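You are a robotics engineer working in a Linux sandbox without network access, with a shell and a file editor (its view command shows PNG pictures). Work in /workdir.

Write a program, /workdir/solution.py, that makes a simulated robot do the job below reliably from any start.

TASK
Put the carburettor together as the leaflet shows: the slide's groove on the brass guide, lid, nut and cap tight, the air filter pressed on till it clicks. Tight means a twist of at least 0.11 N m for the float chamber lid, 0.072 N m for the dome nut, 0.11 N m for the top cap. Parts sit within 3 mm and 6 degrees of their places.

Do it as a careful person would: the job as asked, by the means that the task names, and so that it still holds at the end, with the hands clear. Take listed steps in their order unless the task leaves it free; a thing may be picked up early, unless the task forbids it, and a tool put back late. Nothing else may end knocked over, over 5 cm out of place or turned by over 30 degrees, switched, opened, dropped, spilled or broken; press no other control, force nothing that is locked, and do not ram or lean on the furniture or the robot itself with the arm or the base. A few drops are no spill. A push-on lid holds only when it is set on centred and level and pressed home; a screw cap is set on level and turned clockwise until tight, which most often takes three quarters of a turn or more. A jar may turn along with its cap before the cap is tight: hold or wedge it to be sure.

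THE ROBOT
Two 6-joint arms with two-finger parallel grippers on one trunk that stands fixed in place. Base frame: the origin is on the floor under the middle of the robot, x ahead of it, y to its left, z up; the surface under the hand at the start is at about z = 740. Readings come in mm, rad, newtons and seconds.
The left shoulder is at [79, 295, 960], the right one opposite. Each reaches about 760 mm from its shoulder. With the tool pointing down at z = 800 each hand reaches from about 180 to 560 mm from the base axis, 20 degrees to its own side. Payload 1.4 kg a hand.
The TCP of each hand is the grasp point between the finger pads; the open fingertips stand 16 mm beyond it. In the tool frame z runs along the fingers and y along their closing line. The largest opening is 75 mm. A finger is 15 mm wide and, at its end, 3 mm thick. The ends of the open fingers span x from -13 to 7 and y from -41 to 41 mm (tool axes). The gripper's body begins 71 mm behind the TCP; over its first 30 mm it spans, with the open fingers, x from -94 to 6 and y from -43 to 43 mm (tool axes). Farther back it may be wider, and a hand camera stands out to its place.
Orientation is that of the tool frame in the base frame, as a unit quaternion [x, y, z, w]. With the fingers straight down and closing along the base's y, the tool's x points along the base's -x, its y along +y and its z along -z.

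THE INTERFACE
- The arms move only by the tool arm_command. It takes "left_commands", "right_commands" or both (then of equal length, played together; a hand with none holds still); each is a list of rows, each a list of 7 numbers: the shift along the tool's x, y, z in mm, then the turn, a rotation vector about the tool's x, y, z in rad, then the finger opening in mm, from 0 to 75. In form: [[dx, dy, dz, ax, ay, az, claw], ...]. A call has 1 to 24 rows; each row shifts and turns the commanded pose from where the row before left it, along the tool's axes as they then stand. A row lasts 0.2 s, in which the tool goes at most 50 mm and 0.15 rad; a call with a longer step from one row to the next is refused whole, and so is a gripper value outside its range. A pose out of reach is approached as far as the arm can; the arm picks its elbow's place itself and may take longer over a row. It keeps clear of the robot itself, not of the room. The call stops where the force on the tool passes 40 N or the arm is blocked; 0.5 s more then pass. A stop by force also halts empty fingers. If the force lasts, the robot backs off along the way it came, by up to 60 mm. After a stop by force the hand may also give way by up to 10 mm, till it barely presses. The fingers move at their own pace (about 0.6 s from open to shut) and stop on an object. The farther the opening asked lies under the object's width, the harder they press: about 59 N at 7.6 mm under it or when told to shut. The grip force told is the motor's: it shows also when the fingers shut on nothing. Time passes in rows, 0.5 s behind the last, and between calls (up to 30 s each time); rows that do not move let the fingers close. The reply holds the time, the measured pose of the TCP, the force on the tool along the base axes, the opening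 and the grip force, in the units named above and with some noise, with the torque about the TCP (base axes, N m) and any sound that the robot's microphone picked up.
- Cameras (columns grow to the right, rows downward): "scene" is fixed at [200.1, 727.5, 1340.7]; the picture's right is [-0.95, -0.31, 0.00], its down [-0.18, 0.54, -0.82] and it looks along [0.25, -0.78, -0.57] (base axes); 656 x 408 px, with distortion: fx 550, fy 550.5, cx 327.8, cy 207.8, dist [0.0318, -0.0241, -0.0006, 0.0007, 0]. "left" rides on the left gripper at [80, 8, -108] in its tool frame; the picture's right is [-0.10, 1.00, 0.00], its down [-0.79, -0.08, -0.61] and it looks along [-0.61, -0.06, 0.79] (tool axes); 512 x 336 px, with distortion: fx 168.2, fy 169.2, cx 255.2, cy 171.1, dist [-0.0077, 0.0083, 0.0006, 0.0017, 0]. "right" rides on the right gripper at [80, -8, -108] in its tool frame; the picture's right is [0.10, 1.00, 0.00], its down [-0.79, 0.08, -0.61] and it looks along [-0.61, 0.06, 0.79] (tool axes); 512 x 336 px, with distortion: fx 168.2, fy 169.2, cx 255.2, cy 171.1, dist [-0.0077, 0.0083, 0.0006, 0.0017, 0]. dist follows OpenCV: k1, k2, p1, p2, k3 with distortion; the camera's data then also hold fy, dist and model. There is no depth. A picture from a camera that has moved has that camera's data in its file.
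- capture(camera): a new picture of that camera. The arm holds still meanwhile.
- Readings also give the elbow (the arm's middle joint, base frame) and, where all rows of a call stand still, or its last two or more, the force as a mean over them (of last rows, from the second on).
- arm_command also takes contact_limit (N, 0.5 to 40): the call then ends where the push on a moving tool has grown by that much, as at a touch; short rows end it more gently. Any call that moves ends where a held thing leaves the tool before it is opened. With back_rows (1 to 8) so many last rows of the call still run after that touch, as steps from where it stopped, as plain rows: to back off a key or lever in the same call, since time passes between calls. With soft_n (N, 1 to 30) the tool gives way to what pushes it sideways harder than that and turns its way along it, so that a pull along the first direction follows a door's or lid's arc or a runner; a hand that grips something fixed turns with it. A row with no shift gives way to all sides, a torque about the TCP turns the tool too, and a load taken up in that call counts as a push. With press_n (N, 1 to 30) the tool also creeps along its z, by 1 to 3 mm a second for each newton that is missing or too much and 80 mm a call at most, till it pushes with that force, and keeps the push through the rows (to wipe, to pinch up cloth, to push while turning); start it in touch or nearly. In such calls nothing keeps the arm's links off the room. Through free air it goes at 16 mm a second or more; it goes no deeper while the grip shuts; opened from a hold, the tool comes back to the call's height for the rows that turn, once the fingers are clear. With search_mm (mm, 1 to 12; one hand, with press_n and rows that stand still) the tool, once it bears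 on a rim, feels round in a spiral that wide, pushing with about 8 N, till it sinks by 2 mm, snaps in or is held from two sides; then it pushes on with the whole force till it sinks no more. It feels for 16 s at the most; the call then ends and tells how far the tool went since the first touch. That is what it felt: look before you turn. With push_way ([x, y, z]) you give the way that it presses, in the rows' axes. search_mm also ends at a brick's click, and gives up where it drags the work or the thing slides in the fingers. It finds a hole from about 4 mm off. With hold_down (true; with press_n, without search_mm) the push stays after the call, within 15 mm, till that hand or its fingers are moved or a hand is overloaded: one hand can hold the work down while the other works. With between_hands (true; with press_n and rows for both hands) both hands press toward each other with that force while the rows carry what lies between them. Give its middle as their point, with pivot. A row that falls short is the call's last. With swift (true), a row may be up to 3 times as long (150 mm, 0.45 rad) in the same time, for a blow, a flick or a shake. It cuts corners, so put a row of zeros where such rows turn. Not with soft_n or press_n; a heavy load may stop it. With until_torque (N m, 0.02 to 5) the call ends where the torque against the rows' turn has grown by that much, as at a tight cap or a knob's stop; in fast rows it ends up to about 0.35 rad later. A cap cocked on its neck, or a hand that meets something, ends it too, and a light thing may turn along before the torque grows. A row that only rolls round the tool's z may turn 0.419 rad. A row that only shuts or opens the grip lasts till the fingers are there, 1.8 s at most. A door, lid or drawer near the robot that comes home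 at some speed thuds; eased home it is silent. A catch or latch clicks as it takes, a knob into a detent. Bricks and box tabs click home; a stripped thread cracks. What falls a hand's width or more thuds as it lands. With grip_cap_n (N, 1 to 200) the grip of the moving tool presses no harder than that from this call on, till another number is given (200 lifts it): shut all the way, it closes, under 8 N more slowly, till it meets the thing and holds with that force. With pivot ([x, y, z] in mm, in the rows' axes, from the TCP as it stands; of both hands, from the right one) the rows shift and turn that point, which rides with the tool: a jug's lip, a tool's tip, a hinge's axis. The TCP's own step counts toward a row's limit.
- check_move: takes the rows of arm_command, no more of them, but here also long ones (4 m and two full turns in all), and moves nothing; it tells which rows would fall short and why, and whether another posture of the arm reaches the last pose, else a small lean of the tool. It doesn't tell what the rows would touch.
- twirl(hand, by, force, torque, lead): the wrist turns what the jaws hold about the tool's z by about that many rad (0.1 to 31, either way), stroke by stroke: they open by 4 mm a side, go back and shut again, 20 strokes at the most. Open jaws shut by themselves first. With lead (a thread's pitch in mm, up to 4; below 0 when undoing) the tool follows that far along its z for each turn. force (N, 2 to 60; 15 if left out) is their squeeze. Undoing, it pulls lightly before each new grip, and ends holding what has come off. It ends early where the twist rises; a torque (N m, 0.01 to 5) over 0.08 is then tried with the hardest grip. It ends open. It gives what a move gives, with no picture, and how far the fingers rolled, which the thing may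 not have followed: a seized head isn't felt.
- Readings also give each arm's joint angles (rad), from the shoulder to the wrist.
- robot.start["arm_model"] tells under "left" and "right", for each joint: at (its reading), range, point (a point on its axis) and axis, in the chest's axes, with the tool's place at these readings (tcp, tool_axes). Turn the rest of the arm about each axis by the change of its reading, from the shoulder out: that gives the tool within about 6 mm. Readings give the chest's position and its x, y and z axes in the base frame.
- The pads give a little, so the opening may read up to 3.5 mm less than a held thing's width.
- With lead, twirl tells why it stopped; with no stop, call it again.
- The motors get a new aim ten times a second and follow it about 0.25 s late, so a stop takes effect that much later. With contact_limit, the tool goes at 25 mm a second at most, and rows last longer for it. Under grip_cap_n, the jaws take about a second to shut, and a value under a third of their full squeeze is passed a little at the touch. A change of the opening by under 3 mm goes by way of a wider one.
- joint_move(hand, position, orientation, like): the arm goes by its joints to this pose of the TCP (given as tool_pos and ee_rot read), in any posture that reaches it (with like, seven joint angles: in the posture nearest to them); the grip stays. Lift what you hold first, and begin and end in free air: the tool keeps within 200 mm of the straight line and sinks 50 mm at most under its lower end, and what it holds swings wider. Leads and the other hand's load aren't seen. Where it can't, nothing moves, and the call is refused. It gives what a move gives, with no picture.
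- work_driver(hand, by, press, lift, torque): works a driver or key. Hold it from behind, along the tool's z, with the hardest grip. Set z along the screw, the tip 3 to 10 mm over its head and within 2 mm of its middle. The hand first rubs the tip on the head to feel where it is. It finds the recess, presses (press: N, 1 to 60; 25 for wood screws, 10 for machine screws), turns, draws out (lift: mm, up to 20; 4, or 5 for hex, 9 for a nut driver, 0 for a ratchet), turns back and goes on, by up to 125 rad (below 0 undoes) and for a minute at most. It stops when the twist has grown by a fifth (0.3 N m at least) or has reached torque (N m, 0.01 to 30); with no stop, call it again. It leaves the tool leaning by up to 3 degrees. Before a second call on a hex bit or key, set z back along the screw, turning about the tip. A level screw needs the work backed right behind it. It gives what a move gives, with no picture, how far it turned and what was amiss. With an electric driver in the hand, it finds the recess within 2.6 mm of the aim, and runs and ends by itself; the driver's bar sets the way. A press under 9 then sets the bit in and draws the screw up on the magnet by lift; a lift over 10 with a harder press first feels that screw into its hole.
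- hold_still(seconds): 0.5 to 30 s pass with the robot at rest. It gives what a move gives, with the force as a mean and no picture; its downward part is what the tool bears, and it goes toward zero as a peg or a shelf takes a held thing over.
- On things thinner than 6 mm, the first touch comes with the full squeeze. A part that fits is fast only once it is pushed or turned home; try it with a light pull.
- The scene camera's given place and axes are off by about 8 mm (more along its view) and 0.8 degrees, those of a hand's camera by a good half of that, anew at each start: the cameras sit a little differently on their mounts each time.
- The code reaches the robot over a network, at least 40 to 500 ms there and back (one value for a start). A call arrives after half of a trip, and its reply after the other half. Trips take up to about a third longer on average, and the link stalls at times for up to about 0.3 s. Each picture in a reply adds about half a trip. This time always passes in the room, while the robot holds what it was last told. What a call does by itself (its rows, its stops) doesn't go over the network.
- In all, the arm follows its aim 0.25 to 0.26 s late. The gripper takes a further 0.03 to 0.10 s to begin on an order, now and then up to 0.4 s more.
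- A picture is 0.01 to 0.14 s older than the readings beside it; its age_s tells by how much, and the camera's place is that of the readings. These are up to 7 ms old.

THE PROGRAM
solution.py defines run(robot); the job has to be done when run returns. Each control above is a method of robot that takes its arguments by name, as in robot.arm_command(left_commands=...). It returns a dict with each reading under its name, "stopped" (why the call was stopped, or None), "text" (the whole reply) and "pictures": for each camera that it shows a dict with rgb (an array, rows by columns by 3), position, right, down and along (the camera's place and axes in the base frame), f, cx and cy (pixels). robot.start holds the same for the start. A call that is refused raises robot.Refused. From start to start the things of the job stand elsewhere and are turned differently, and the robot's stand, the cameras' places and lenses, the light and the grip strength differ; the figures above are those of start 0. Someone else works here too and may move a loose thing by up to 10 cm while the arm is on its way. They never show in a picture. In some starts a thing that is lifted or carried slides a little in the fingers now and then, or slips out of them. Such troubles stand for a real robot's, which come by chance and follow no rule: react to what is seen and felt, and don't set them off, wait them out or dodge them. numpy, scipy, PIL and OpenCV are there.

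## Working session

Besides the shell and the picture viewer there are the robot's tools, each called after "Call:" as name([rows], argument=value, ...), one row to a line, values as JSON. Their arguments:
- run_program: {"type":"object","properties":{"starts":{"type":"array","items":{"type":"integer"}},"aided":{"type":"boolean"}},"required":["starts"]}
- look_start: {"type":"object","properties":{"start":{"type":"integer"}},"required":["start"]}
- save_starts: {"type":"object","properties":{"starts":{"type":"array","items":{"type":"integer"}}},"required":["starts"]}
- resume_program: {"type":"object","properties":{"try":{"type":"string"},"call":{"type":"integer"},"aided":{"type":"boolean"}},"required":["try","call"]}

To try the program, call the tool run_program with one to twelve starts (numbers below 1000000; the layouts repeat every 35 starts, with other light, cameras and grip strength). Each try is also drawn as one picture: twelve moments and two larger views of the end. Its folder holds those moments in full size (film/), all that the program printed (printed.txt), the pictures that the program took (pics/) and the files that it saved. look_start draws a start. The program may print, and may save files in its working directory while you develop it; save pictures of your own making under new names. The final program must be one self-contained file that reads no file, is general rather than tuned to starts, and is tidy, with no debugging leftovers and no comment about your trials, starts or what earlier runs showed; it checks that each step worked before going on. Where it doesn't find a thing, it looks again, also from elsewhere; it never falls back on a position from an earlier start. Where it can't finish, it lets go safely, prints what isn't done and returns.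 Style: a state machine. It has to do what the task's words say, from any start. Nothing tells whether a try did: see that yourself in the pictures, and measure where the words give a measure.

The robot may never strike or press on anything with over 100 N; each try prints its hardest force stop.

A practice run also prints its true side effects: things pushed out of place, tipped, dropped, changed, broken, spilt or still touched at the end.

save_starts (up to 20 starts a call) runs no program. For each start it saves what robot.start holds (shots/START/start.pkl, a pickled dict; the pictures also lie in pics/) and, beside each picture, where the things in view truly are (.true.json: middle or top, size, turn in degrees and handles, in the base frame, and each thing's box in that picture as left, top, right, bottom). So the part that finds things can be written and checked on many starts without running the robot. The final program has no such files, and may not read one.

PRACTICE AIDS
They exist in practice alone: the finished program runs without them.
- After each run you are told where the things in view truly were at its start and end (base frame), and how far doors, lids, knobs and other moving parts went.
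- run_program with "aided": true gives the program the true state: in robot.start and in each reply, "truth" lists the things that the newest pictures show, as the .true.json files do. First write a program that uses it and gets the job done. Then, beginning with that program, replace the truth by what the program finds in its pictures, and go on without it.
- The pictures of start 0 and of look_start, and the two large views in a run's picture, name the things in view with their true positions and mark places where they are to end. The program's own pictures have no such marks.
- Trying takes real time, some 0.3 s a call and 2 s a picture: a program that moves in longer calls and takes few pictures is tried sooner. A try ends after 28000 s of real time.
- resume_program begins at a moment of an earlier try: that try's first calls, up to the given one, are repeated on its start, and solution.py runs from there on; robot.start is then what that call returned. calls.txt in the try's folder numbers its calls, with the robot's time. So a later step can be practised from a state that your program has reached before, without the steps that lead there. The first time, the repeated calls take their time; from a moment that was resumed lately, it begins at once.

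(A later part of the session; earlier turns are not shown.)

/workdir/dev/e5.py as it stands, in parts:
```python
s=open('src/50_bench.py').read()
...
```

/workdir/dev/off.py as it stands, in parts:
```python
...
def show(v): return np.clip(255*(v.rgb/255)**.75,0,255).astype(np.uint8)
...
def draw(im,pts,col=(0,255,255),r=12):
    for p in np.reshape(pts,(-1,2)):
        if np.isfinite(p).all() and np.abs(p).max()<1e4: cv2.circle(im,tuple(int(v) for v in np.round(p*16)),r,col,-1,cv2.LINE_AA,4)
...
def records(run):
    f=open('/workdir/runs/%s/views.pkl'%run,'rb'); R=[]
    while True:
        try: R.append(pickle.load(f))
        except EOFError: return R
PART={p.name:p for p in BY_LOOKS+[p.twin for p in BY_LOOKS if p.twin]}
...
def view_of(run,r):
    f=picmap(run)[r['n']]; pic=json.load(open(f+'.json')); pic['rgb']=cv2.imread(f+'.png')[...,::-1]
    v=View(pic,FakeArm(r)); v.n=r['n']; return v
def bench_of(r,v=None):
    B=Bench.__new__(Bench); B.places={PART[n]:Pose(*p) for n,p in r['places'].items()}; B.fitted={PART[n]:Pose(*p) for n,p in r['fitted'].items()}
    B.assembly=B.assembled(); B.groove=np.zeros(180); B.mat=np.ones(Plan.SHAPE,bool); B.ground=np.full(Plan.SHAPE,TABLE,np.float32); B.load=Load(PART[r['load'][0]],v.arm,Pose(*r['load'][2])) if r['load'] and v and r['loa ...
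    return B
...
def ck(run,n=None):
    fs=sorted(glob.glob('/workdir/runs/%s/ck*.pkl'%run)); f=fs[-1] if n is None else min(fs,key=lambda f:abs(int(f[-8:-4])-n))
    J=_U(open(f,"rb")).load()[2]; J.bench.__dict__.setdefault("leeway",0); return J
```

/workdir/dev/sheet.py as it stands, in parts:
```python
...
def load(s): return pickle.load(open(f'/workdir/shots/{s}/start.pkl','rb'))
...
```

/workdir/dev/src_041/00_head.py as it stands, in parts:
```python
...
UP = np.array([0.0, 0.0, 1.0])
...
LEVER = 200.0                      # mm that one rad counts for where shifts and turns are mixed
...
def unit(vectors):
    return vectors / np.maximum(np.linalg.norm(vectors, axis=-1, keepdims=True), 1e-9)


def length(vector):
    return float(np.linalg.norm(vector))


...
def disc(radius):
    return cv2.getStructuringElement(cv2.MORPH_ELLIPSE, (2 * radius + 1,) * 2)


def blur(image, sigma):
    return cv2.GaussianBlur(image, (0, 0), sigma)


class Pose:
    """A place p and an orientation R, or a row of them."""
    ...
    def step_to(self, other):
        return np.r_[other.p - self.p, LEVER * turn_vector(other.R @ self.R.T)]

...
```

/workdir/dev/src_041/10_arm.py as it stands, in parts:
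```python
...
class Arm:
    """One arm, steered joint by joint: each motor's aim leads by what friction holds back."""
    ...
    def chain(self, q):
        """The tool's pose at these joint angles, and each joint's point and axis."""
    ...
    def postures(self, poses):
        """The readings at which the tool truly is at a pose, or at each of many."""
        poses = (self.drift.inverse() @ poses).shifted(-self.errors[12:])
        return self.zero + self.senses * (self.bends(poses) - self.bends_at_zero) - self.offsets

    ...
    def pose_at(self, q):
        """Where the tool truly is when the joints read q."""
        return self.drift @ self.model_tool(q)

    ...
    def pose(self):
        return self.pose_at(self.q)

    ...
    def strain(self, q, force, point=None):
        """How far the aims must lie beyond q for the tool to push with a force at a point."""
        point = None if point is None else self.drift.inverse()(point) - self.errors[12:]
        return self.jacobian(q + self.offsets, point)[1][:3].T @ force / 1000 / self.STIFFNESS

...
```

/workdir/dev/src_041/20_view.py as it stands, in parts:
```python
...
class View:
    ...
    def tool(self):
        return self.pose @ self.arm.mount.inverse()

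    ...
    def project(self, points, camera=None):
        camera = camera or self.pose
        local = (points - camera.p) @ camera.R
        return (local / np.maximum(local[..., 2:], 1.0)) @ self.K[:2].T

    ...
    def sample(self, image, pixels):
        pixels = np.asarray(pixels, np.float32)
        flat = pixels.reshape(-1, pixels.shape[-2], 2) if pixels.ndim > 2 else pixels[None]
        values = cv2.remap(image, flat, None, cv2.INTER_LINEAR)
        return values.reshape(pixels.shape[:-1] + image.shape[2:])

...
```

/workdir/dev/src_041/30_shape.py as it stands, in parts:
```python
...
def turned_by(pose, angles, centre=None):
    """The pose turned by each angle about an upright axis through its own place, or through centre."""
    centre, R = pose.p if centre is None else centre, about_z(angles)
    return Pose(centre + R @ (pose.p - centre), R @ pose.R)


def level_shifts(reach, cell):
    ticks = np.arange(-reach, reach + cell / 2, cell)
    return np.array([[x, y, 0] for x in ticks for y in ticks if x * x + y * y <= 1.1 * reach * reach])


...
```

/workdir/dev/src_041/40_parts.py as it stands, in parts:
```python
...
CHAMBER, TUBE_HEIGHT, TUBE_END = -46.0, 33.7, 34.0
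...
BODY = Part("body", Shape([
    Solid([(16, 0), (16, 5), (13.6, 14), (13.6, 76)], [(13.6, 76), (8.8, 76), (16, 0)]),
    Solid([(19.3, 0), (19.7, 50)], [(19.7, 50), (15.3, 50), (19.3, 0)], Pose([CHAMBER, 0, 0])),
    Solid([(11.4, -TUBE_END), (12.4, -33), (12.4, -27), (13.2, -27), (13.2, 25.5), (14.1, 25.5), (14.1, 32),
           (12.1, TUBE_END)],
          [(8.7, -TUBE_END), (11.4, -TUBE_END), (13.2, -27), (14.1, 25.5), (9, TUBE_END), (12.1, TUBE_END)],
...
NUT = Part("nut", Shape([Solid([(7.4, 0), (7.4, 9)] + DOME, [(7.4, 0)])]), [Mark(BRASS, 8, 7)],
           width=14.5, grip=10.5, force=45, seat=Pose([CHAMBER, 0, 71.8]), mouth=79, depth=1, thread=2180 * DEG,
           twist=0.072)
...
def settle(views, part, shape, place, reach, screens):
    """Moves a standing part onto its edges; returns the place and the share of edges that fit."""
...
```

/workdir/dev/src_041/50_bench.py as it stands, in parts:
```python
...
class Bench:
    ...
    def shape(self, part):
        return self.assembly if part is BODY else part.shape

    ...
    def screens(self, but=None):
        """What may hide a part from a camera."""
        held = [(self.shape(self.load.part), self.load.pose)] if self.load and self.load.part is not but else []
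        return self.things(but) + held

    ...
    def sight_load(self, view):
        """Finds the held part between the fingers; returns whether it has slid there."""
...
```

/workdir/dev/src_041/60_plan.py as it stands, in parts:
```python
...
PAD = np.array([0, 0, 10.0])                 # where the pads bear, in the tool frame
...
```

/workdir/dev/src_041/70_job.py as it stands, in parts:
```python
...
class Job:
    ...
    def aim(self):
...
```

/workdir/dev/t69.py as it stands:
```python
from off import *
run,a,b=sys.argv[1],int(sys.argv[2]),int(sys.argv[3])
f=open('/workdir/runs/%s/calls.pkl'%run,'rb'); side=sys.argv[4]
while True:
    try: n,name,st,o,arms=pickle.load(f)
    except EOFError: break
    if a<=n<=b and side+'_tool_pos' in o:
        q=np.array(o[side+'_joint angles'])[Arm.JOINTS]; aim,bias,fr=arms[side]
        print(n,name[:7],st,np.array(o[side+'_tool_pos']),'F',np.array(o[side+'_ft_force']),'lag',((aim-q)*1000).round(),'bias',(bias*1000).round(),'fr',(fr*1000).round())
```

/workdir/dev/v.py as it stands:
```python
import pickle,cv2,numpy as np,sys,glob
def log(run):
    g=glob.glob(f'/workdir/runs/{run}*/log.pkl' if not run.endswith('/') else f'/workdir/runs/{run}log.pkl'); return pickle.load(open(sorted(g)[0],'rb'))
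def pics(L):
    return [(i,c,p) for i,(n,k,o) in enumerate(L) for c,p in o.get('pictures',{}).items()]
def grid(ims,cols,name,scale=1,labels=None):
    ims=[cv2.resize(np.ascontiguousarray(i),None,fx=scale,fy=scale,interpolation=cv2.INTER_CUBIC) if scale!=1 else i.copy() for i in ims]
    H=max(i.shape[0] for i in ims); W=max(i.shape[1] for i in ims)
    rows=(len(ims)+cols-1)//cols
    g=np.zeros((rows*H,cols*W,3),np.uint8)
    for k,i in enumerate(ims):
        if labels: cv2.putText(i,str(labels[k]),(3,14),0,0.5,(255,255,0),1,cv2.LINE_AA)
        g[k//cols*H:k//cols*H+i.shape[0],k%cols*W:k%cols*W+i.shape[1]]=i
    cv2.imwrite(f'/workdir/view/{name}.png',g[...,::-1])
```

View /workdir/view/a.png

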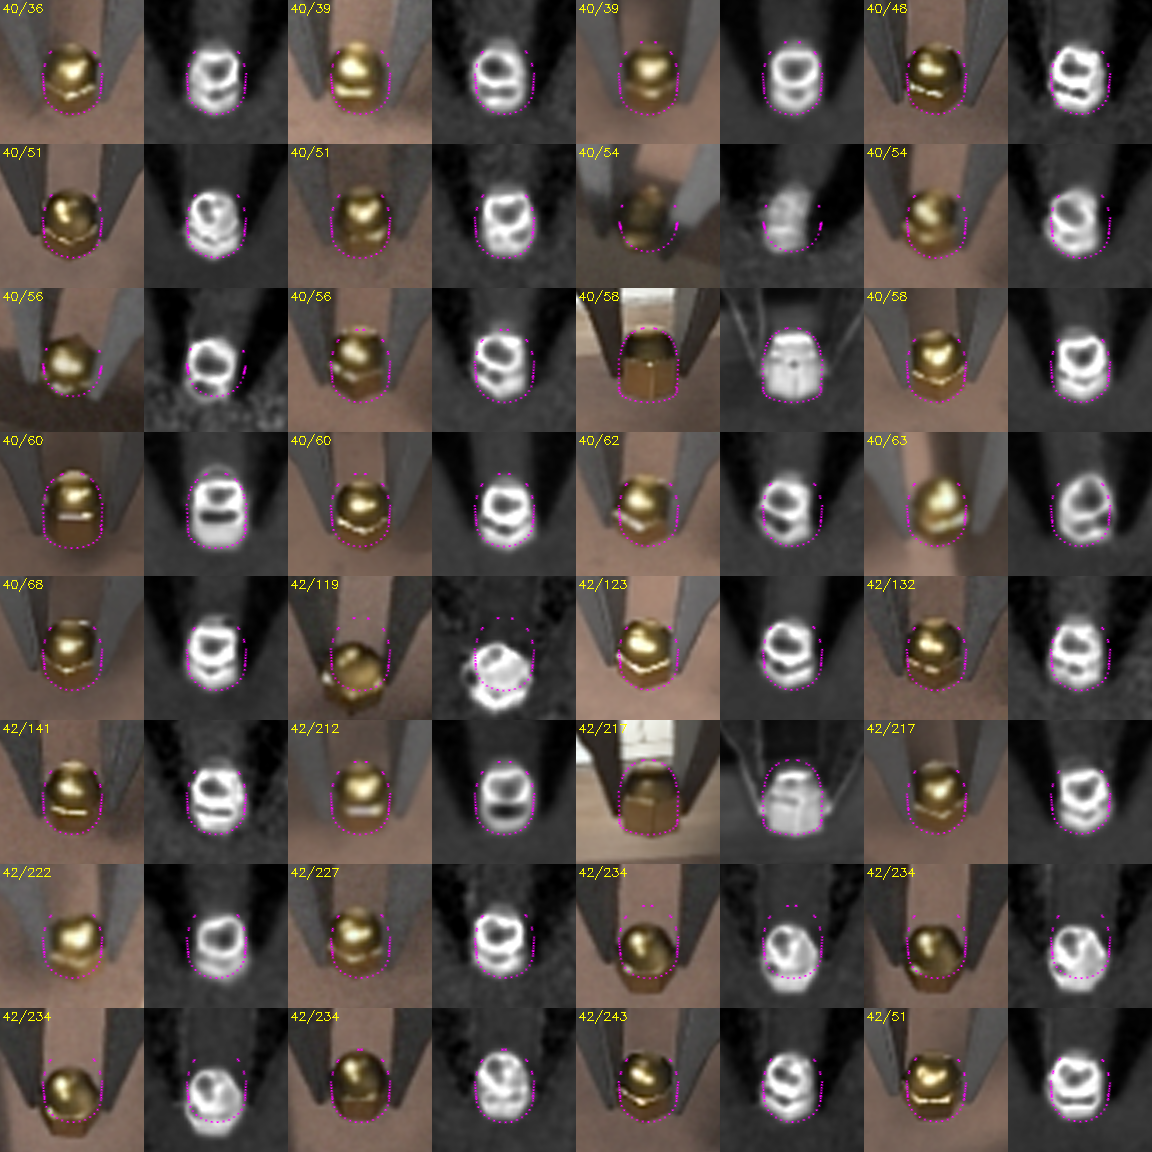

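```bash
cd /workdir/dev; cat > t72.py <<'E'
# cache of nut views: standing (fetch) and held
from off import *
D=[]
for d in sorted(glob.glob('/workdir/runs/03[6-9]_*')+glob.glob('/workdir/runs/04[02]_*')):
    run=os.path.basename(d)
    if not os.path.exists(d+'/views.pkl'): continue
    R=records(run); k=j=m=0
    for i,r in enumerate(R):
        if 'nut' not in r['truth'] or r['step']!='nut': continue
        held=r['load'] and r['load'][0]=='nut' and r['load'][1]==r['side']
        if held and r['state'] in('FETCH','CARRY','AIM') and k<6:
            if r['state']=='AIM' and R[i-1]['state']=='AIM': continue
            D.append(('held',run,r)); k+=1
        elif not r['load'] and r['state']=='FETCH' and ('nut' in r['places'] or 'toppled nut' in r['places']) and r['opening']>25 and j<10:
            D.append(('stand' if r['truth']['nut']['tilt']<20 else 'lying',run,r)); j+=1
        elif r['state'] in('SCREW','CHECK') and 'nut' in r['fitted'] and (m<1 or r['state']=='CHECK' and m<3):
            D.append(('fitted',run,r)); m+=1
pickle.dump(D,open('nutviews.pkl','wb'))
from collections import Counter; print(Counter(d[0] for d in D))
E
python t72.py
cat > t73.py <<'E'
from off import *
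import copy
D=pickle.load(open('nutviews.pkl','rb'))
def brassy(v,lo=0.27,hi=0.62,k=2):
    w=copy.copy(v); s=np.log(blur(v.rgb,0.6)+3); y=np.clip(s[...,1]-s[...,2],lo,hi)
    if k: y=cv2.morphologyEx(y,cv2.MORPH_CLOSE,disc(k))
    y=blur(y,0.5)*1.3
    w.slopes=[np.dstack([cv2.Scharr(y,-1,*way)/32]*1+[0*y]*2) for way in ((1,0),(0,1))]; return w
def offset(r,X):
    E=[];W=[]
    for n,p in r['places'].items():
        if n in('filter','lid','cap','slide','spring','body') and n in r['truth'] and r['truth'][n]['tilt']<3:
            t=r['truth'][n]; c=Pose(*p)({'body':[-21,4,0]}.get(n,[0,0,0]))
            e=c[:2]-t['centre'][:2]
            if length(e)<15: E.append(e); W.append(1/(length(c[:2]-X[:2])**2+50**2))
    return np.average(E,0,W) if E else None
if __name__=='__main__':
  out=[]
  for kind,run,r in D:
    if kind!='stand' or 'nut' not in r['places']: continue
    v=view_of(run,r); B=bench_of(r,v); P=B.places[NUT]; o=offset(r,P.p)
    if o is None: continue
    T=np.array(r['truth']['nut']['centre'][:2])+o
    if length(T-P.p[:2])>8: continue
    a=unit((P.p-v.pose.p)[:2]); M=np.array([a,[-a[1],a[0]]]); row=[]
    for w in (v,brassy(v,k=0),brassy(v,k=2),brassy(v,k=3)):
        Q,sh=settle([w],NUT,NUT.shape,P,4,B.screens(but=NUT)); row.append([*(M@(Q.p[:2]-T)),sh])
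    out.append(row)
    if abs(row[0][0])>2.2 or abs(row[2][0])>2.2: print(run,r['n'],np.array(row).ravel())
  out=np.array(out); print(len(out)); print('mean',out.mean(0).ravel()); print('std',out.std(0).ravel()); print('p5 share',np.percentile(out[...,2],[1,5,25],0))
E
time python t73.py
```

```text
Counter({'stand': 206, 'held': 200, 'fitted': 173, 'lying': 6})
036_start2 427 [ 3.1  -0.47  0.51  0.57 -0.35  0.33  0.41 -0.37  0.3   3.14  0.07  0.43]
037_start14 397 [0.49 0.68 0.46 2.31 0.31 0.59 2.32 0.3  0.59 2.32 0.29 0.57]
037_start15 290 [ 1.12 -0.22  0.39  3.79 -0.54  0.52  3.71 -0.68  0.53  3.75 -0.68  0.53]
037_start7 266 [ 0.52  0.64  0.33 -4.59  0.36  0.22 -4.13  0.51  0.18 -4.19  0.52  0.18]
037_start7 293 [ 1.25 -1.16  0.57  2.52 -1.32  0.38  2.55 -1.46  0.43  2.53 -1.24  0.34]
037_start8 353 [ 1.87 -0.58  0.7   3.23 -0.47  0.46  3.24 -0.44  0.49  3.25 -0.45  0.47]
037_start8 355 [ 2.07 -0.46  0.67  3.39  0.29  0.37  3.35  0.27  0.4   3.34  0.26  0.4 ]
038_start10 273 [ 4.58 -2.25  0.4   5.88  0.22  0.34  5.93  0.32  0.34  6.12  0.39  0.34]
038_start10 275 [ 2.33 -3.18  0.07  9.61  1.34  0.12  9.6   1.33  0.12  9.57  1.33  0.12]
038_start10 316 [ 2.22 -2.96  0.36  6.31 -0.9   0.38  5.98  0.29  0.29  6.04  0.2   0.26]
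038_start10 363 [ 1.5  -1.04  0.33  6.    0.44  0.38  6.05  0.47  0.38  6.11  0.46  0.36]
038_start10 365 [4.71 0.59 0.12 1.23 2.05 0.17 1.24 2.04 0.17 1.24 2.06 0.17]
038_start22 404 [ 1.38  0.79  0.52  2.81 -0.05  0.34  3.16  0.41  0.36  3.25  0.47  0.29]
038_start22 406 [1.61 0.94 0.7  4.46 0.28 0.3  4.5  0.27 0.32 4.48 0.25 0.33]
038_start24 332 [1.93 3.85 0.5  2.52 1.85 0.45 2.6  1.89 0.41 2.64 1.88 0.4 ]
038_start24 334 [1.99 2.72 0.36 3.85 1.77 0.45 3.8  1.73 0.48 3.79 1.72 0.48]
038_start25 363 [0.73 0.52 0.67 2.92 1.03 0.36 2.92 1.06 0.35 2.93 1.07 0.33]
038_start28 335 [ 3.57 -1.54  0.66  3.67  0.19  0.35  1.17 -0.5   0.49  1.18 -0.56  0.51]
038_start34 317 [-0.13  0.16  0.26  2.49 -2.04  0.51  2.79 -1.99  0.49  2.87 -1.84  0.53]
038_start8 353 [ 1.53 -0.35  0.64  2.75 -0.49  0.46  2.87 -0.21  0.6   2.87 -0.23  0.6 ]
038_start8 355 [ 1.75 -0.43  0.73  3.36  0.31  0.4   3.4   0.26  0.39  3.42  0.26  0.39]
039_start41 368 [3.62 1.65 0.38 1.38 0.52 0.52 1.51 0.54 0.52 1.54 0.55 0.5 ]
039_start42 285 [0.79 0.89 0.52 2.58 1.14 0.64 2.67 1.19 0.65 2.69 1.19 0.65]
039_start42 287 [ 0.72 -0.32  0.45  5.27  2.25  0.23  5.32  2.26  0.26  5.39  2.2   0.24]
039_start42 309 [0.37 0.68 0.63 2.62 0.77 0.33 2.62 0.75 0.34 2.62 0.72 0.35]
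039_start42 311 [0.69 0.72 0.62 2.47 1.82 0.35 2.81 1.73 0.38 2.65 1.8  0.37]
039_start46 421 [0.74 1.07 0.84 2.55 1.08 0.49 2.51 1.09 0.51 2.54 1.1  0.51]
039_start46 455 [1.09 0.96 0.57 2.48 0.55 0.52 2.5  0.56 0.56 2.5  0.6  0.58]
039_start49 414 [0.56 0.51 0.54 2.63 0.58 0.6  2.66 0.56 0.61 2.7  0.54 0.59]
039_start49 416 [ 0.83 -0.07  0.39  2.58 -0.5   0.28  2.58 -0.39  0.28  2.54 -0.49  0.32]
039_start50 311 [ 0.54 -0.46  0.49  2.11  0.51  0.47  2.24  0.09  0.38  2.3  -0.    0.42]
039_start50 313 [ 0.74 -0.44  0.48  2.29  0.12  0.55  2.31  0.06  0.56  2.32  0.02  0.53]
039_start51 389 [3.67 0.1  0.67 1.59 0.19 0.54 1.69 0.17 0.62 1.69 0.16 0.62]
039_start54 329 [ 1.42  0.75  0.46  3.01 -1.12  0.64  3.01 -1.12  0.66  2.99 -1.12  0.65]
039_start54 355 [ 2.88 -0.55  0.3   1.18 -1.53  0.45  1.27 -1.21  0.34  1.3  -1.16  0.34]
039_start54 369 [ 0.97  0.16  0.55  2.03 -0.38  0.5   2.22 -0.44  0.55  2.2  -0.45  0.45]
039_start54 371 [1.29 0.06 0.55 2.41 0.47 0.58 2.43 0.41 0.56 2.44 0.43 0.58]
040_start51 350 [0.07 2.26 0.47 2.63 1.89 0.43 2.65 2.12 0.38 2.66 2.05 0.47]
040_start54 364 [ 2.71  0.15  0.35  2.62 -0.63  0.41  2.59 -0.66  0.45  2.57 -0.67  0.41]
040_start54 366 [0.8  0.16 0.5  2.15 0.58 0.24 2.22 0.56 0.24 2.24 0.55 0.24]
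040_start54 393 [3.76 2.98 0.32 2.1  2.69 0.39 2.14 2.69 0.41 2.15 2.69 0.41]
040_start56 438 [ 1.13  1.32  0.5   4.34 -0.37  0.44  4.52 -0.37  0.43  4.53 -0.34  0.45]
040_start58 376 [1.05 0.23 0.57 4.4  0.45 0.4  4.25 0.46 0.44 4.25 0.47 0.47]
040_start58 402 [ 1.16 -0.63  0.61  2.25 -0.42  0.47  2.28 -0.37  0.46  2.28 -0.38  0.46]
040_start60 330 [0.72 0.59 0.79 2.22 0.73 0.63 2.21 0.72 0.61 2.19 0.72 0.61]
040_start63 314 [-0.18  0.4   0.43  2.79 -1.07  0.49  2.78 -1.08  0.49  2.76 -1.13  0.5 ]
040_start63 316 [ 1.57  0.17  0.48  2.87 -2.18  0.43  2.95 -2.17  0.5   2.96 -2.17  0.48]
040_start63 321 [ 6.62 -2.22  0.25  2.49 -1.31  0.03  2.52 -1.3   0.03  2.51 -1.23  0.03]
042_start119 549 [ 4.07  0.16  0.46  2.13 -0.86  0.51  2.22 -0.76  0.56  2.3  -0.71  0.56]
042_start119 551 [ 5.17 -0.58  0.44  2.69  0.14  0.56  2.78  0.12  0.59  2.81  0.14  0.65]
042_start217 390 [ 1.31 -1.17  0.49  2.26 -0.1   0.45  2.38 -0.32  0.52  2.38 -0.33  0.52]
042_start217 392 [ 1.41 -0.92  0.55  2.89 -0.86  0.41  2.91 -0.75  0.43  2.91 -0.77  0.38]
042_start227 476 [0.95 0.89 0.56 2.45 0.59 0.38 2.47 0.6  0.49 2.51 0.68 0.39]
042_start234 314 [1.73 3.3  0.46 2.4  2.28 0.4  2.6  2.31 0.4  2.62 2.32 0.41]
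042_start234 316 [6.06 3.62 0.3  4.09 2.07 0.3  4.25 2.15 0.36 4.32 2.17 0.37]
042_start234 345 [5.51 1.95 0.4  3.28 1.84 0.52 3.5  1.82 0.5  3.55 1.82 0.5 ]
042_start234 372 [6.28 3.15 0.42 3.95 2.31 0.47 4.05 2.32 0.47 4.14 2.33 0.46]
042_start234 395 [4.23 3.37 0.53 1.69 1.36 0.48 1.8  1.38 0.44 1.85 1.32 0.44]
042_start234 397 [0.74 1.99 0.33 3.8  1.38 0.47 3.77 1.5  0.49 3.77 1.49 0.49]
042_start243 436 [0.48 0.69 0.56 2.28 0.08 0.48 2.26 0.51 0.56 2.3  0.59 0.59]
042_start51 385 [ 4.07 -0.1   0.38  0.7   0.58  0.74  1.2   0.35  0.58  1.24  0.27  0.67]
042_start51 387 [-1.35  0.06  0.68  2.53 -0.02  0.37  2.75 -0.67  0.51  2.73 -0.81  0.53]
042_start51 392 [-1.08  0.14  0.67  2.87 -0.96  0.51  3.19 -1.24  0.51  3.28 -0.93  0.51]
191
mean [0.77 0.21 0.5  1.68 0.16 0.46 1.8  0.15 0.47 1.83 0.16 0.46]
std [1.38 1.29 0.15 1.44 1.01 0.13 1.31 1.01 0.14 1.33 1.04 0.14]
p5 share [[0.   0.   0.   0.  ]
 [0.25 0.23 0.24 0.24]
 [0.42 0.39 0.4  0.4 ]]
real	0m13.866s
user	0m13.742s
sys	0m0.375s
```

```bash
cd /workdir/dev; cat > t74.py <<'E'
from t73 import *
def brass_map(v,lo,hi,k):
    s=np.log(blur(v.rgb,0.6)+3); y=np.clip((s[...,1]-s[...,2]-lo)/(hi-lo),0,1)
    return cv2.morphologyEx(y,cv2.MORPH_CLOSE,disc(k)) if k else y
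def on_brass(v,br,shape,pose,shifts):
    hull=ConvexHull(v.project(pose(shape.skin))); lo,hi=hull.min_bound,hull.max_bound
    g=lo+(hi-lo)*np.mgrid[0:1:25j,0:1:25j].reshape(2,-1).T
    g=g[(g@hull.equations[:,:2].T+hull.equations[:,2]<0).all(1)]
    c=pose([0,0,shape.height/2]); mv=v.project(c+shifts)-v.project(c[None])
    sc=v.sample(br,g+mv[:,None]).mean(1)
    w=np.maximum(sc-0.93*sc.max(),0)+1e-12
    return w@shifts/w.sum(),sc.max()
VAR=((0.3,0.6,2),(0.35,0.55,2),(0.35,0.55,3),(0.4,0.6,3))
if __name__=='__main__':
  out=[]
  for kind,run,r in D:
    if kind!='stand' or 'nut' not in r['places']: continue
    v=view_of(run,r); B=bench_of(r,v); P=B.places[NUT]; o=offset(r,P.p)
    if o is None: continue
    T=np.array(r['truth']['nut']['centre'][:2])+o
    if length(T-P.p[:2])>8: continue
    a=unit((P.p-v.pose.p)[:2]); M=np.array([a,[-a[1],a[0]]]); row=[]
    Q,sh=settle([v],NUT,NUT.shape,P,4,B.screens(but=NUT)); row.append([*(M@(Q.p[:2]-T)),sh])
    if sh==0: continue
    for var in VAR:
        s,sc=on_brass(v,brass_map(v,*var),NUT.shape,Q,level_shifts(8,0.5)); row.append([*(M@((Q.p+s)[:2]-T)),sc])
    out.append(row)
    if abs(row[0][0]-.7)>2.5 or abs(row[3][0]-.7)>2: print(run,r['n'],np.array(row)[[0,1,3]].ravel())
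  out=np.array(out); print(len(out)); print('med',np.median(out,0).ravel()); print('std',out.std(0).ravel()); print('mad',1.48*np.median(np.abs(out-np.median(out,0)),0).ravel()); print('p5 share',np.percentile(out[...,2],[1,5,25],0))
E
time python t74.py
```

```text
036_start2 372 [0.14 0.18 0.37 2.54 0.58 0.3  2.77 0.62 0.4 ]
037_start7 266 [ 0.52  0.64  0.33  3.85 -0.35  0.3   3.47 -0.41  0.32]
038_start10 273 [ 4.58 -2.25  0.4   1.9   0.89  0.54  1.89  1.    0.63]
038_start10 275 [ 2.33 -3.18  0.07  5.48 -2.5   0.1   5.27 -2.48  0.1 ]
038_start10 318 [ 0.1  -4.29  0.03 -3.11  3.33  0.06 -3.1   3.34  0.06]
038_start10 365 [4.71 0.59 0.12 3.37 8.68 0.29 3.58 8.73 0.32]
038_start28 310 [-1.24  1.54  0.18  2.78 -2.61  0.47  2.82 -2.54  0.57]
038_start28 335 [ 3.57 -1.54  0.66  0.2  -0.23  0.76  0.21 -0.23  0.84]
039_start41 368 [3.62 1.65 0.38 0.64 0.27 0.66 0.61 0.28 0.77]
039_start51 389 [ 3.67  0.1   0.67 -0.01  0.23  0.78  0.    0.19  0.8 ]
040_start54 393 [3.76 2.98 0.32 0.77 1.74 0.65 0.63 1.71 0.67]
040_start63 321 [ 6.62 -2.22  0.25  1.51 -4.96  0.    6.62 -2.22  0.  ]
042_start119 549 [ 4.07  0.16  0.46  0.69 -0.3   0.74  0.65 -0.26  0.76]
042_start119 551 [ 5.17 -0.58  0.44  0.91 -0.37  0.76  0.85 -0.32  0.77]
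042_start234 316 [6.06 3.62 0.3  2.02 1.99 0.64 2.01 1.98 0.68]
042_start234 345 [5.51 1.95 0.4  1.48 1.35 0.72 1.38 1.39 0.74]
042_start234 372 [6.28 3.15 0.42 2.21 1.9  0.66 2.26 1.95 0.69]
042_start234 395 [4.23 3.37 0.53 0.9  1.25 0.69 0.9  1.26 0.74]
042_start51 385 [ 4.07 -0.1   0.38 -0.05  0.48  0.77 -0.2   0.47  0.8 ]
188
med [0.53 0.12 0.52 0.7  0.02 0.71 0.63 0.06 0.73 0.65 0.03 0.78 0.52 0.07 0.69]
std [1.39 1.25 0.14 0.92 1.14 0.15 1.   1.09 0.16 1.01 1.1  0.15 1.03 1.09 0.16]
mad [0.69 0.87 0.14 0.8  0.79 0.1  0.81 0.84 0.1  0.81 0.82 0.07 0.78 0.88 0.1 ]
p5 share [[0.12 0.09 0.09 0.09 0.07]
 [0.28 0.34 0.31 0.41 0.26]
 [0.42 0.62 0.62 0.69 0.56]]
real	0m14.503s
user	0m14.987s
sys	0m0.653s
```

```bash
cd /workdir/dev; cat > t75.py <<'E'
from t74 import *
out=[]; meta=[]
for kind,run,r in D:
    if kind!='held' or r['truth']['nut']['tilt']>12: continue
    v=view_of(run,r); B=bench_of(r,v); K=v.tool@B.load.hold; shape=NUT.shape
    across=unit(np.cross(v.tool.R[:,1],K([0,0,shape.height/2])-v.pose.p)); M=np.array([across,v.tool.R[:,1]])
    sh=level_shifts(9,0.5); sh=sh[np.abs(sh[:,1])<3]; sh=sh[:,:2]@M
    s,sc=on_brass(v,brass_map(v,0.35,0.55,3),shape,K,sh)
    B.sight_load(v); K2=v.tool@B.load.hold
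    e=[np.nan]*2
    if r['state']!='FETCH' and 'lid' in r['truth']:
        body=settle([v],BODY,B.assembly,B.places[BODY],4,B.screens(but=BODY))[0]
        o=np.r_[body(NUT.seat.p)[:2]-r['truth']['lid']['centre'][:2],0]
        T=np.array(r['truth']['nut']['centre'])+o; e=M@(K([0,0,8.1])-T)
    out.append([r['state']=='FETCH',r['state']=='CARRY',*e,*(M@(K2.p-K.p)),*(M@s),sc,r['truth']['nut']['tilt']]); meta.append((run,r['n'],r['state']))
out=np.array(out)
for name,m in (('FETCH',out[:,0]>0),('CARRY',out[:,1]>0),('AIM',(out[:,:2]==0).all(1))):
    o=out[m]; X=np.c_[o[:,2:4],o[:,2:4]+o[:,4:6],o[:,2:4]+o[:,6:8],o[:,6:9]]
    print(name,len(o),'med',np.nanmedian(X,0),'\n   std',np.nanstd(X,0))
for m,o in zip(meta,out):
    if abs(o[6]-np.median(out[:,6]))>1.3 or o[8]<.55 or abs(o[2]+o[6])>1.8: print(m,o[2:])
E
time python t75.py 2>&1 | grep -v Warn
```

```text
  print(name,len(o),'med',np.nanmedian(X,0),'\n   std',np.nanstd(X,0))
  var = nanvar(a, axis=axis, dtype=dtype, out=out, ddof=ddof,
FETCH 85 med [  nan   nan   nan   nan   nan   nan  0.2  -0.06  0.74] 
   std [ nan  nan  nan  nan  nan  nan 1.1  0.89 0.09]
CARRY 65 med [-0.67 -0.09 -0.65 -0.07 -0.29  0.06  0.38  0.07  0.69] 
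   std [0.94 0.7  0.85 0.66 0.62 0.52 1.12 0.72 0.07]
AIM 50 med [-0.67 -0.23 -0.66 -0.18  1.58  0.32  2.23  0.57  0.75] 
   std [1.03 0.69 1.59 0.66 1.05 0.55 1.21 0.51 0.06]
('036_start2', 354, 'FETCH') [  nan   nan -0.01 -0.05  0.14 -1.13  0.43  1.  ]
('036_start2', 381, 'FETCH') [  nan   nan -0.01 -0.14  0.14 -1.09  0.44  0.  ]
('036_start2', 410, 'FETCH') [  nan   nan  0.02 -0.05  0.36 -1.09  0.45  0.  ]
('037_start8', 393, 'CARRY') [-0.48  0.32 -0.02 -0.08  1.75 -0.47  0.77  1.  ]
('038_start10', 422, 'AIM') [-0.2   0.53  0.01 -0.07  3.   -0.5   0.85  0.  ]
('038_start18', 394, 'AIM') [-1.58 -1.45  0.01  0.06  2.57  1.34  0.78  1.  ]
('038_start25', 402, 'AIM') [-0.83  0.1   0.01 -0.14  3.65 -0.22  0.69  1.  ]
('038_start26', 293, 'AIM') [-0.31  0.49  0.   -0.02  2.41  0.3   0.76  1.  ]
('038_start28', 349, 'AIM') [-1.24  0.81  0.01  0.04  3.1  -0.35  0.8   2.  ]
('038_start29', 276, 'AIM') [-1.39  0.48 -0.   -0.03  2.47  0.19  0.79  1.  ]
('038_start30', 297, 'AIM') [-0.91  0.02  0.01  0.    2.1   0.73  0.74  1.  ]
('038_start32', 408, 'CARRY') [-0.52  0.56 -0.03  0.02  0.4  -0.    0.49  0.  ]
('038_start32', 410, 'AIM') [-0.64  0.79  0.01 -0.07  3.46  0.17  0.68  1.  ]
('038_start34', 327, 'FETCH') [  nan   nan -0.01  0.03  0.45  0.36  0.54  1.  ]
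('038_start34', 332, 'AIM') [-0.6  -0.46 -0.01  0.08  2.51  0.77  0.69  1.  ]
('038_start8', 389, 'FETCH') [  nan   nan  0.01  0.04  1.86 -0.92  0.76  1.  ]
('038_start8', 392, 'CARRY') [-1.45  0.86  0.01  0.04  2.59 -0.67  0.76  0.  ]
('038_start8', 394, 'AIM') [-1.59  0.8   0.01  0.03  3.86  0.1   0.84  1.  ]
('039_start39', 318, 'AIM') [-0.29  0.21  0.01 -0.04  2.19  0.32  0.75  1.  ]
('039_start41', 385, 'AIM') [-0.35 -0.04  0.   -0.13  1.99  0.14  0.68  0.  ]
('039_start42', 352, 'AIM') [-1.08 -1.14 -0.02  0.02  2.75  0.94  0.73  2.  ]
('039_start44', 326, 'AIM') [-0.34 -0.53  0.01  0.15  1.75  0.73  0.81  1.  ]
('039_start44', 341, 'AIM') [-0.38 -1.12  0.01  0.02  2.53  0.24  0.84  0.  ]
('039_start46', 470, 'AIM') [-0.92 -0.23 -0.01  0.04  2.64  0.63  0.77  2.  ]
('039_start48', 398, 'AIM') [-0.95 -0.89 -0.01  0.19  2.19  0.94  0.79  2.  ]
('039_start49', 459, 'AIM') [-1.13 -0.39 -0.01  0.04  1.9   0.37  0.79  0.  ]
('039_start50', 326, 'AIM') [-1.54  0.72  0.01  0.04  2.18  0.15  0.81  1.  ]
('039_start51', 400, 'FETCH') [  nan   nan -0.01  0.11  4.06  1.45  0.82  0.  ]
('039_start51', 402, 'CARRY') [-4.16 -1.07  4.09  0.17  4.53  0.92  0.81  1.  ]
('039_start51', 432, 'CARRY') [-1.27 -1.49  0.    0.13  2.01  0.39  0.72  0.  ]
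('039_start52', 584, 'AIM') [-0.6  -0.24 -0.    0.07  2.12  0.87  0.74  1.  ]
('039_start54', 339, 'FETCH') [  nan   nan  0.01 -0.    2.17  0.89  0.49  3.  ]
('040_start30', 348, 'AIM') [-0.89 -1.    0.01  0.02  2.19  0.51  0.76  1.  ]
('040_start36', 345, 'AIM') [-0.15 -0.44 -0.    0.03  2.86  0.82  0.68  1.  ]
('040_start39', 358, 'AIM') [ 0.09  0.17  0.02 -0.05  2.93  0.57  0.77  1.  ]
('040_start48', 297, 'AIM') [-0.71 -1.27  0.01  0.15  1.98  0.33  0.78  1.  ]
('040_start51', 388, 'AIM') [-0.42 -0.79 -0.01 -0.02  2.16 -0.26  0.82  0.  ]
('040_start54', 378, 'FETCH') [ nan  nan 0.01 0.06 1.   0.87 0.39 0.  ]
('040_start58', 416, 'AIM') [-0.45  0.17 -0.02  0.    2.11  0.07  0.82  1.  ]
('040_start60', 368, 'AIM') [-1.59  0.38  0.   -0.04  3.96  0.66  0.87  1.  ]
('040_start62', 368, 'CARRY') [-1.3  -1.26  0.01  0.07  1.26  0.82  0.54  0.  ]
('040_start62', 370, 'AIM') [-1.73 -0.96  0.    0.01  3.56  0.64  0.7   1.  ]
('040_start63', 358, 'AIM') [-0.89  0.26  0.02 -0.06  2.65 -0.33  0.74  1.  ]
('040_start68', 426, 'AIM') [-0.39 -1.16 -0.01 -0.03  2.61  0.57  0.71  1.  ]
('042_start119', 558, 'FETCH') [  nan   nan  0.01 -0.05  5.8   0.6   0.86  3.  ]
('042_start119', 560, 'CARRY') [-6.61 -1.4   0.02  0.02  6.61  0.95  0.81  3.  ]
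('042_start119', 562, 'AIM') [-6.63 -1.28  0.02  0.01  6.42  0.69  0.81  3.  ]
('042_start123', 411, 'AIM') [-0.82 -0.18 -0.02 -0.02  1.71  0.64  0.79  1.  ]
('042_start212', 492, 'AIM') [-0.12 -0.07 -0.01  0.01  2.27  0.27  0.74  1.  ]
('042_start217', 405, 'AIM') [ 0.07  0.87  0.   -0.06  3.74 -0.08  0.79  1.  ]
('042_start222', 522, 'CARRY') [-2.08  1.09  0.01  0.01  1.81 -0.73  0.59  1.  ]
('042_start222', 524, 'AIM') [-2.36  1.11 -0.    0.    4.31  0.67  0.72  2.  ]
('042_start222', 551, 'AIM') [-3.04  1.27  0.01  0.03  3.83 -0.7   0.76  1.  ]
('042_start227', 491, 'AIM') [-0.41 -0.84 -0.    0.09  4.77  1.56  0.64  2.  ]
('042_start234', 328, 'FETCH') [ nan  nan 4.13 0.27 4.17 0.45 0.79 0.  ]
('042_start234', 354, 'FETCH') [ nan  nan 4.07 0.25 4.16 0.59 0.82 0.  ]
('042_start234', 379, 'FETCH') [ nan  nan 4.16 0.28 4.1  0.61 0.81 0.  ]
('042_start243', 449, 'CARRY') [-0.   -0.97 -0.03 -0.01  2.04  0.61  0.47  0.  ]
('042_start243', 451, 'AIM') [-0.45 -0.72 -0.01  0.09  4.84  1.09  0.67  1.  ]
('042_start51', 427, 'CARRY') [-0.52 -1.09 -0.02  0.23  1.79  0.77  0.81  1.  ]
real	0m24.145s
user	0m22.071s
sys	0m0.775s
```

```bash
cd /workdir/dev; cat > t76.py <<'E'
from off import *
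run='042_start229'; R=records(run); ims=[]
for n in (37,39,84):
    r=min(R,key=lambda r:abs(r['n']-n)); v=view_of(run,r); print(n,'cam',v.pose.p,'tool',v.tool.p,'z',v.tool.R[:,2],'x',v.tool.R[:,0])
    im=cv2.resize(show(v),None,fx=1.2,fy=1.2)
    for x,z,c in ((150,848,(255,0,0)),(140,848,(0,255,0)),(150,830,(0,255,255)),(130,848,(255,255,0))):
        draw(im,1.2*v.project(np.array([[x,y,z] for y in range(-200,200,3)],float)),c)
    ims.append(im)
ims.append(cv2.resize(cv2.imread('/workdir/runs/042_start229/pics/000_scene.png')[...,::-1],ims[0].shape[1::-1]))
cv2.imwrite('/workdir/view/a.png',np.vstack([np.hstack(ims[:2]),np.hstack(ims[2:])])[...,::-1])
E
python t76.py
```

```text
37 cam [143.49 -22.81 942.78] tool [188.34 -21.25 808.64] z [-0.33 -0.01 -0.94] x [-0.94  0.    0.33]
39 cam [142.62 -27.77 907.12] tool [185.7  -25.94 772.4 ] z [-0.34 -0.01 -0.94] x [-0.94 -0.    0.34]
84 cam [140.33 -24.71 905.09] tool [182.82 -24.32 770.17] z [-0.35 -0.01 -0.94] x [-0.94  0.01  0.35]
```

View /workdir/view/a.png

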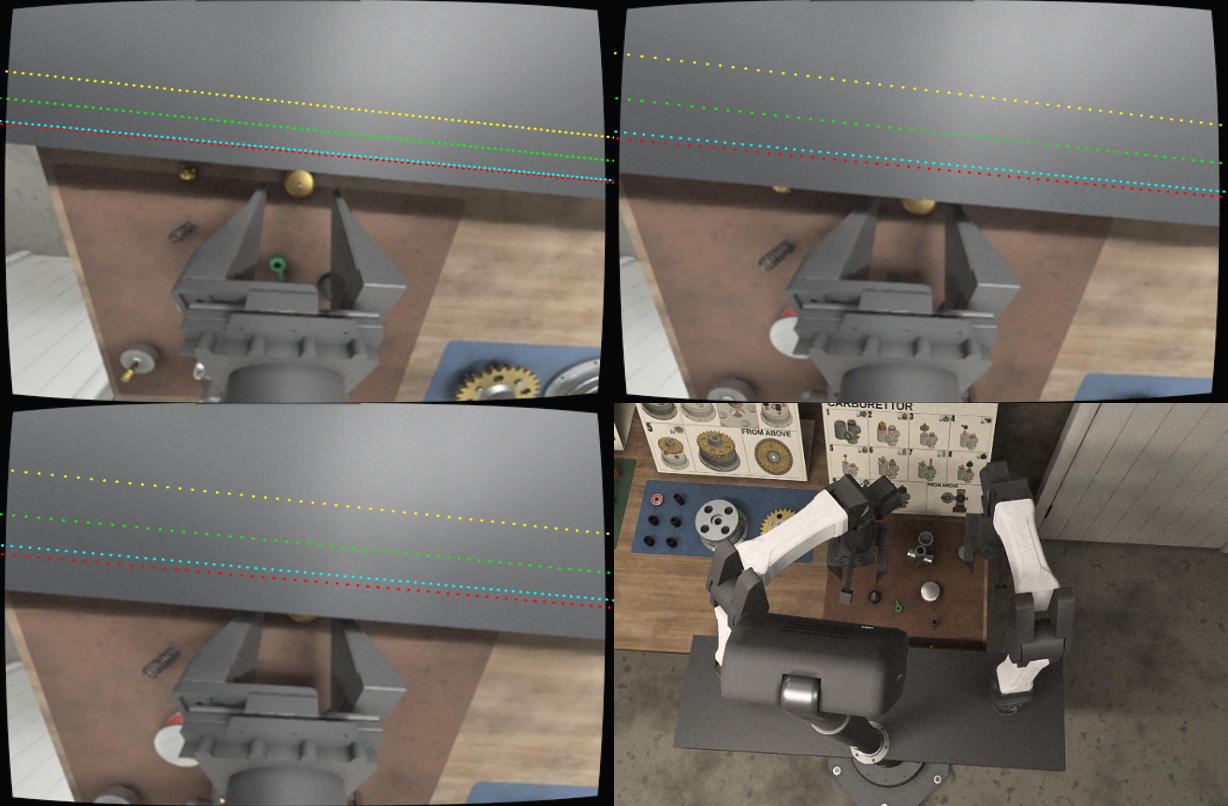

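```bash
cd /workdir/dev; cat > t77.py <<'E'
from off import *
out=[]
for d in sorted(glob.glob('/workdir/runs/04[02]_*')+glob.glob('/workdir/runs/039_*')):
    run=os.path.basename(d); J=ck(run); A={a.side:a for a in J.bench.arms}
    f=open(d+'/calls.pkl','rb')
    while True:
        try: n,name,st,o,arms=pickle.load(f)
        except EOFError: break
        if st in('SCREW','LOOSEN') and name=='arm_command':
            for s,a in A.items():
                q=np.array(o[s+'_joint angles'])[Arm.JOINTS]; aim=arms[s][0].copy(); aim[5]=q[5]
                if abs(aim[1]-q[1])>0.22:
                    t,u=a.chain(q)[0],a.chain(aim)[0]; st_=t.step_to(u)
                    out.append((length(st_[:3]),length(st_[3:])/LEVER,aim[1]-q[1],length((t.p-a.base)[:2]),run,n,bool(o.get('stopped')),o[s+'_ft_force'][2]))
for r in sorted(out)[-22:]: print('%.0f mm %.2f rad sh %.3f reach %.0f'%r[:4],*r[4:])
print(len(out),[('%.0f %.2f %.3f %.0f'%r[:4],r[4]) for r in out if r[6]])
E
python t77.py; grep -h -B3 -A8 "was blocked" ../runs/042_start217/log.txt | cut -c1-160 | head -30
```

```text
57 mm 0.14 rad sh 0.223 reach 319 040_start56 337 False 21.8
118 mm 0.21 rad sh 0.373 reach 466 042_start119 371 False 5.8
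119 mm 0.22 rad sh 0.334 reach 465 042_start119 353 False 6.0
3 []
 259   488 REGRIP lid
 262   493    grip miss [-0.9  0.5 -0.5] opening 40.5
 262   493 SCREW lid
 263   495    [arm_command] {'stopped': 'stopped in row 7 (left hand): the arm was blocked; the commanded pose is now the measured one', 'stopped in row 7 (left
 265   497 TROUBLE SCREW the arm stopped: stopped in row 7 (left hand): the arm was blocked; the commanded pose is now the measured one
 265   497 RECOVER lid
 270   503 CHOOSE lid
 270   503    errand body left lean 0 (array([360., 100.]), 165)
 270   503 FETCH lid
 273   511    sight body [ 0.  -1.5  0.6] 0.49 vs(12.4 4.2 0.0 y1)
 275   514    sight body [ 0.1  0.1 -0.4] 0.48 vs(12.3 4.2 0.0 y0)
 279   520    grip miss [-0.3  0.1  0.5] opening 26.3
 283   524    load body [ 0.  -0.5  0. ] 0.43 vs(13.1 4.4 0.6 y0) 
```

```bash
cd /workdir/dev; sed -i 's/>0.22:/>0.15:/' t77.py; python t77.py; python t69.py 042_start217 262 265 left | cut -c1-150;  grep -n "^ *35[23] \|^ *37[01] " ../runs/042_start119/calls.txt | cut -c1-600; grep -h "was blocked" ../runs/042_start119/log.txt | head -1 | cut -c1-600
```

```text
57 mm 0.14 rad sh 0.223 reach 319 040_start56 337 False 21.8
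77 mm 0.05 rad sh 0.154 reach 400 040_start58 297 False 30.6
89 mm 0.17 rad sh 0.169 reach 464 039_start49 330 False 26.7
90 mm 0.16 rad sh 0.163 reach 460 039_start49 323 False 25.4
93 mm 0.13 rad sh 0.174 reach 465 040_start62 247 False 29.5
95 mm 0.13 rad sh 0.175 reach 470 042_start132 250 False 30.0
118 mm 0.21 rad sh 0.373 reach 466 042_start119 371 False 5.8
119 mm 0.22 rad sh 0.334 reach 465 042_start119 353 False 6.0
8 []
262 arm_com REGRIP [484.1  99.9 809.7] F [-9.5  3.8  0. ] lag [ -2. -11.  17. -11.  -4.  -6.] bias [-1. -9.  9. -5. -3. -3.] fr [10. 42. 15. 22. 24. 2
263 arm_com SCREW [485.  100.1 809. ] F [12.1 -3.4  4.5] lag [  126.    64.   253.  -252.  -112. -1407.] bias [-1. -9.  9. -5. -3. -3.] fr [10. 42. 15
264 joint_m SCREW [485.   99.5 809.7] F [ 2.1 -0.8  0.7] lag [-1. -0.  4. -3.  2. -4.] bias [-1. -9.  9. -5. -3. -3.] fr [10. 42. 15. 22. 24. 20.]
265 joint_m SCREW [484.9  99.5 809.8] F [ 2.5 -1.3  0.9] lag [-1. -0.  4. -5.  2. -4.] bias [-1. -9.  9. -5. -3. -3.] fr [10. 42. 15. 22. 24. 20.]
352:352 679.1 s arm_command
353:353 681.5 s arm_command
370:370 707.0 s arm_command
371:371 709.4 s arm_command
 353   682    [arm_command] {'stopped': 'stopped in row 9 (left hand): the arm was blocked; the commanded pose is now the measured one', 'stopped in row 9 (left hand)': 'the arm was blocked; the commanded pose is now the measured one'}
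```

```bash
cd /workdir/dev; cat > t78.py <<'E'
from off import *
res=[]
for d in sorted(glob.glob('/workdir/runs/04[02]_*')):
    run=os.path.basename(d); J=ck(run); A={a.side:a for a in J.bench.arms}; R=records(run)
    f=open(d+'/calls.pkl','rb'); prev=None
    while True:
        try: n,name,st,o,arms=pickle.load(f)
        except EOFError: break
        if st=='SCREW' and name=='arm_command' and prev[2]=='REGRIP':
            r=[r for r in R if r['n']<n][-1]; part=PART[r['step']]; a=A[r['side']]; s=a.side
            q=np.array(prev[3][s+'_joint angles'])[Arm.JOINTS]; aim=arms[s][0]
            hard=o.get('stopped') or o[s+'_ft_force'][2]>17
            if hard and part is not NUT:
                body=Pose(*r['places']['body']); a.drift=Pose(); c=body(part.seat.p); bearing=body(part.seat.p+[np.clip(CHAMBER/2-part.seat.p[0],-15,15),0,0])
                T=a.pose_at(q); off=T(PAD)-c; off[2]=0
                ang=-abs(aim[5]-q[5]) if o.get('stopped') else -abs(o[s+'_joint angles'][6]-q[5])
                Q=a.postures(turned_by(T,np.linspace(0,ang,int(abs(ang)/.11)+2),c+off))
                ds=[length(a.chain(x+a.strain(x,-UP*part.press,bearing+off))[0].p-a.chain(x)[0].p) for x in Q]
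                d0=[length(a.chain(x+a.strain(x,-UP*part.press))[0].p-a.chain(x)[0].p) for x in Q]
                res.append((max(ds),max(d0),run,n,part.name,bool(o.get('stopped')),np.round(ds)))
        if name=='arm_command': prev=(n,name,st,o)
for r in sorted(res,key=lambda r:r[0])[-14:]: print('%.0f %.0f'%r[:2],*r[2:])
print(len(res),np.percentile([r[0] for r in res],[10,50,75,90]),[r[:3] for r in res if r[5]])
E
python t78.py
```

```text
101 103 040_start36 282 lid False [ 85.  86.  87.  88.  89.  90.  91.  93.  95.  96.  98. 101.]
102 105 040_start54 315 lid False [100. 100. 101. 101. 101. 102.]
105 103 042_start222 459 lid False [ 97.  99. 100. 101. 103. 105.]
105 103 042_start222 452 lid False [ 98.  99. 100. 102. 103. 105.]
105 108 040_start68 367 lid False [ 89.  90.  91.  91.  92.  93.  94.  95.  97.  98. 100. 101. 103. 105.]
108 106 042_start222 466 lid False [100. 101. 102. 104. 106. 108.]
108 113 040_start54 308 lid False [100. 100. 101. 101. 102. 102. 103. 104. 105. 106. 107. 108.]
114 116 040_start62 247 lid False [114. 112. 110. 109. 107. 106. 104. 103. 102. 101.]
115 117 042_start132 250 lid False [115. 113. 111. 110. 108. 107. 105. 104. 103. 102.]
119 122 040_start60 247 lid False [104. 104. 105. 106. 107. 108. 109. 111. 112. 114. 115. 117. 119.]
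130 132 042_start212 417 lid False [121. 122. 124. 126. 128. 130.]
130 132 042_start212 424 lid False [121. 122. 124. 126. 128. 130.]
138 136 042_start243 378 lid False [126. 127. 129. 131. 132. 134. 136. 138.]
139 137 042_start243 367 lid False [126. 128. 129. 131. 133. 135. 137. 139.]
53 [ 76.74  87.24 100.53 114.94] []
```

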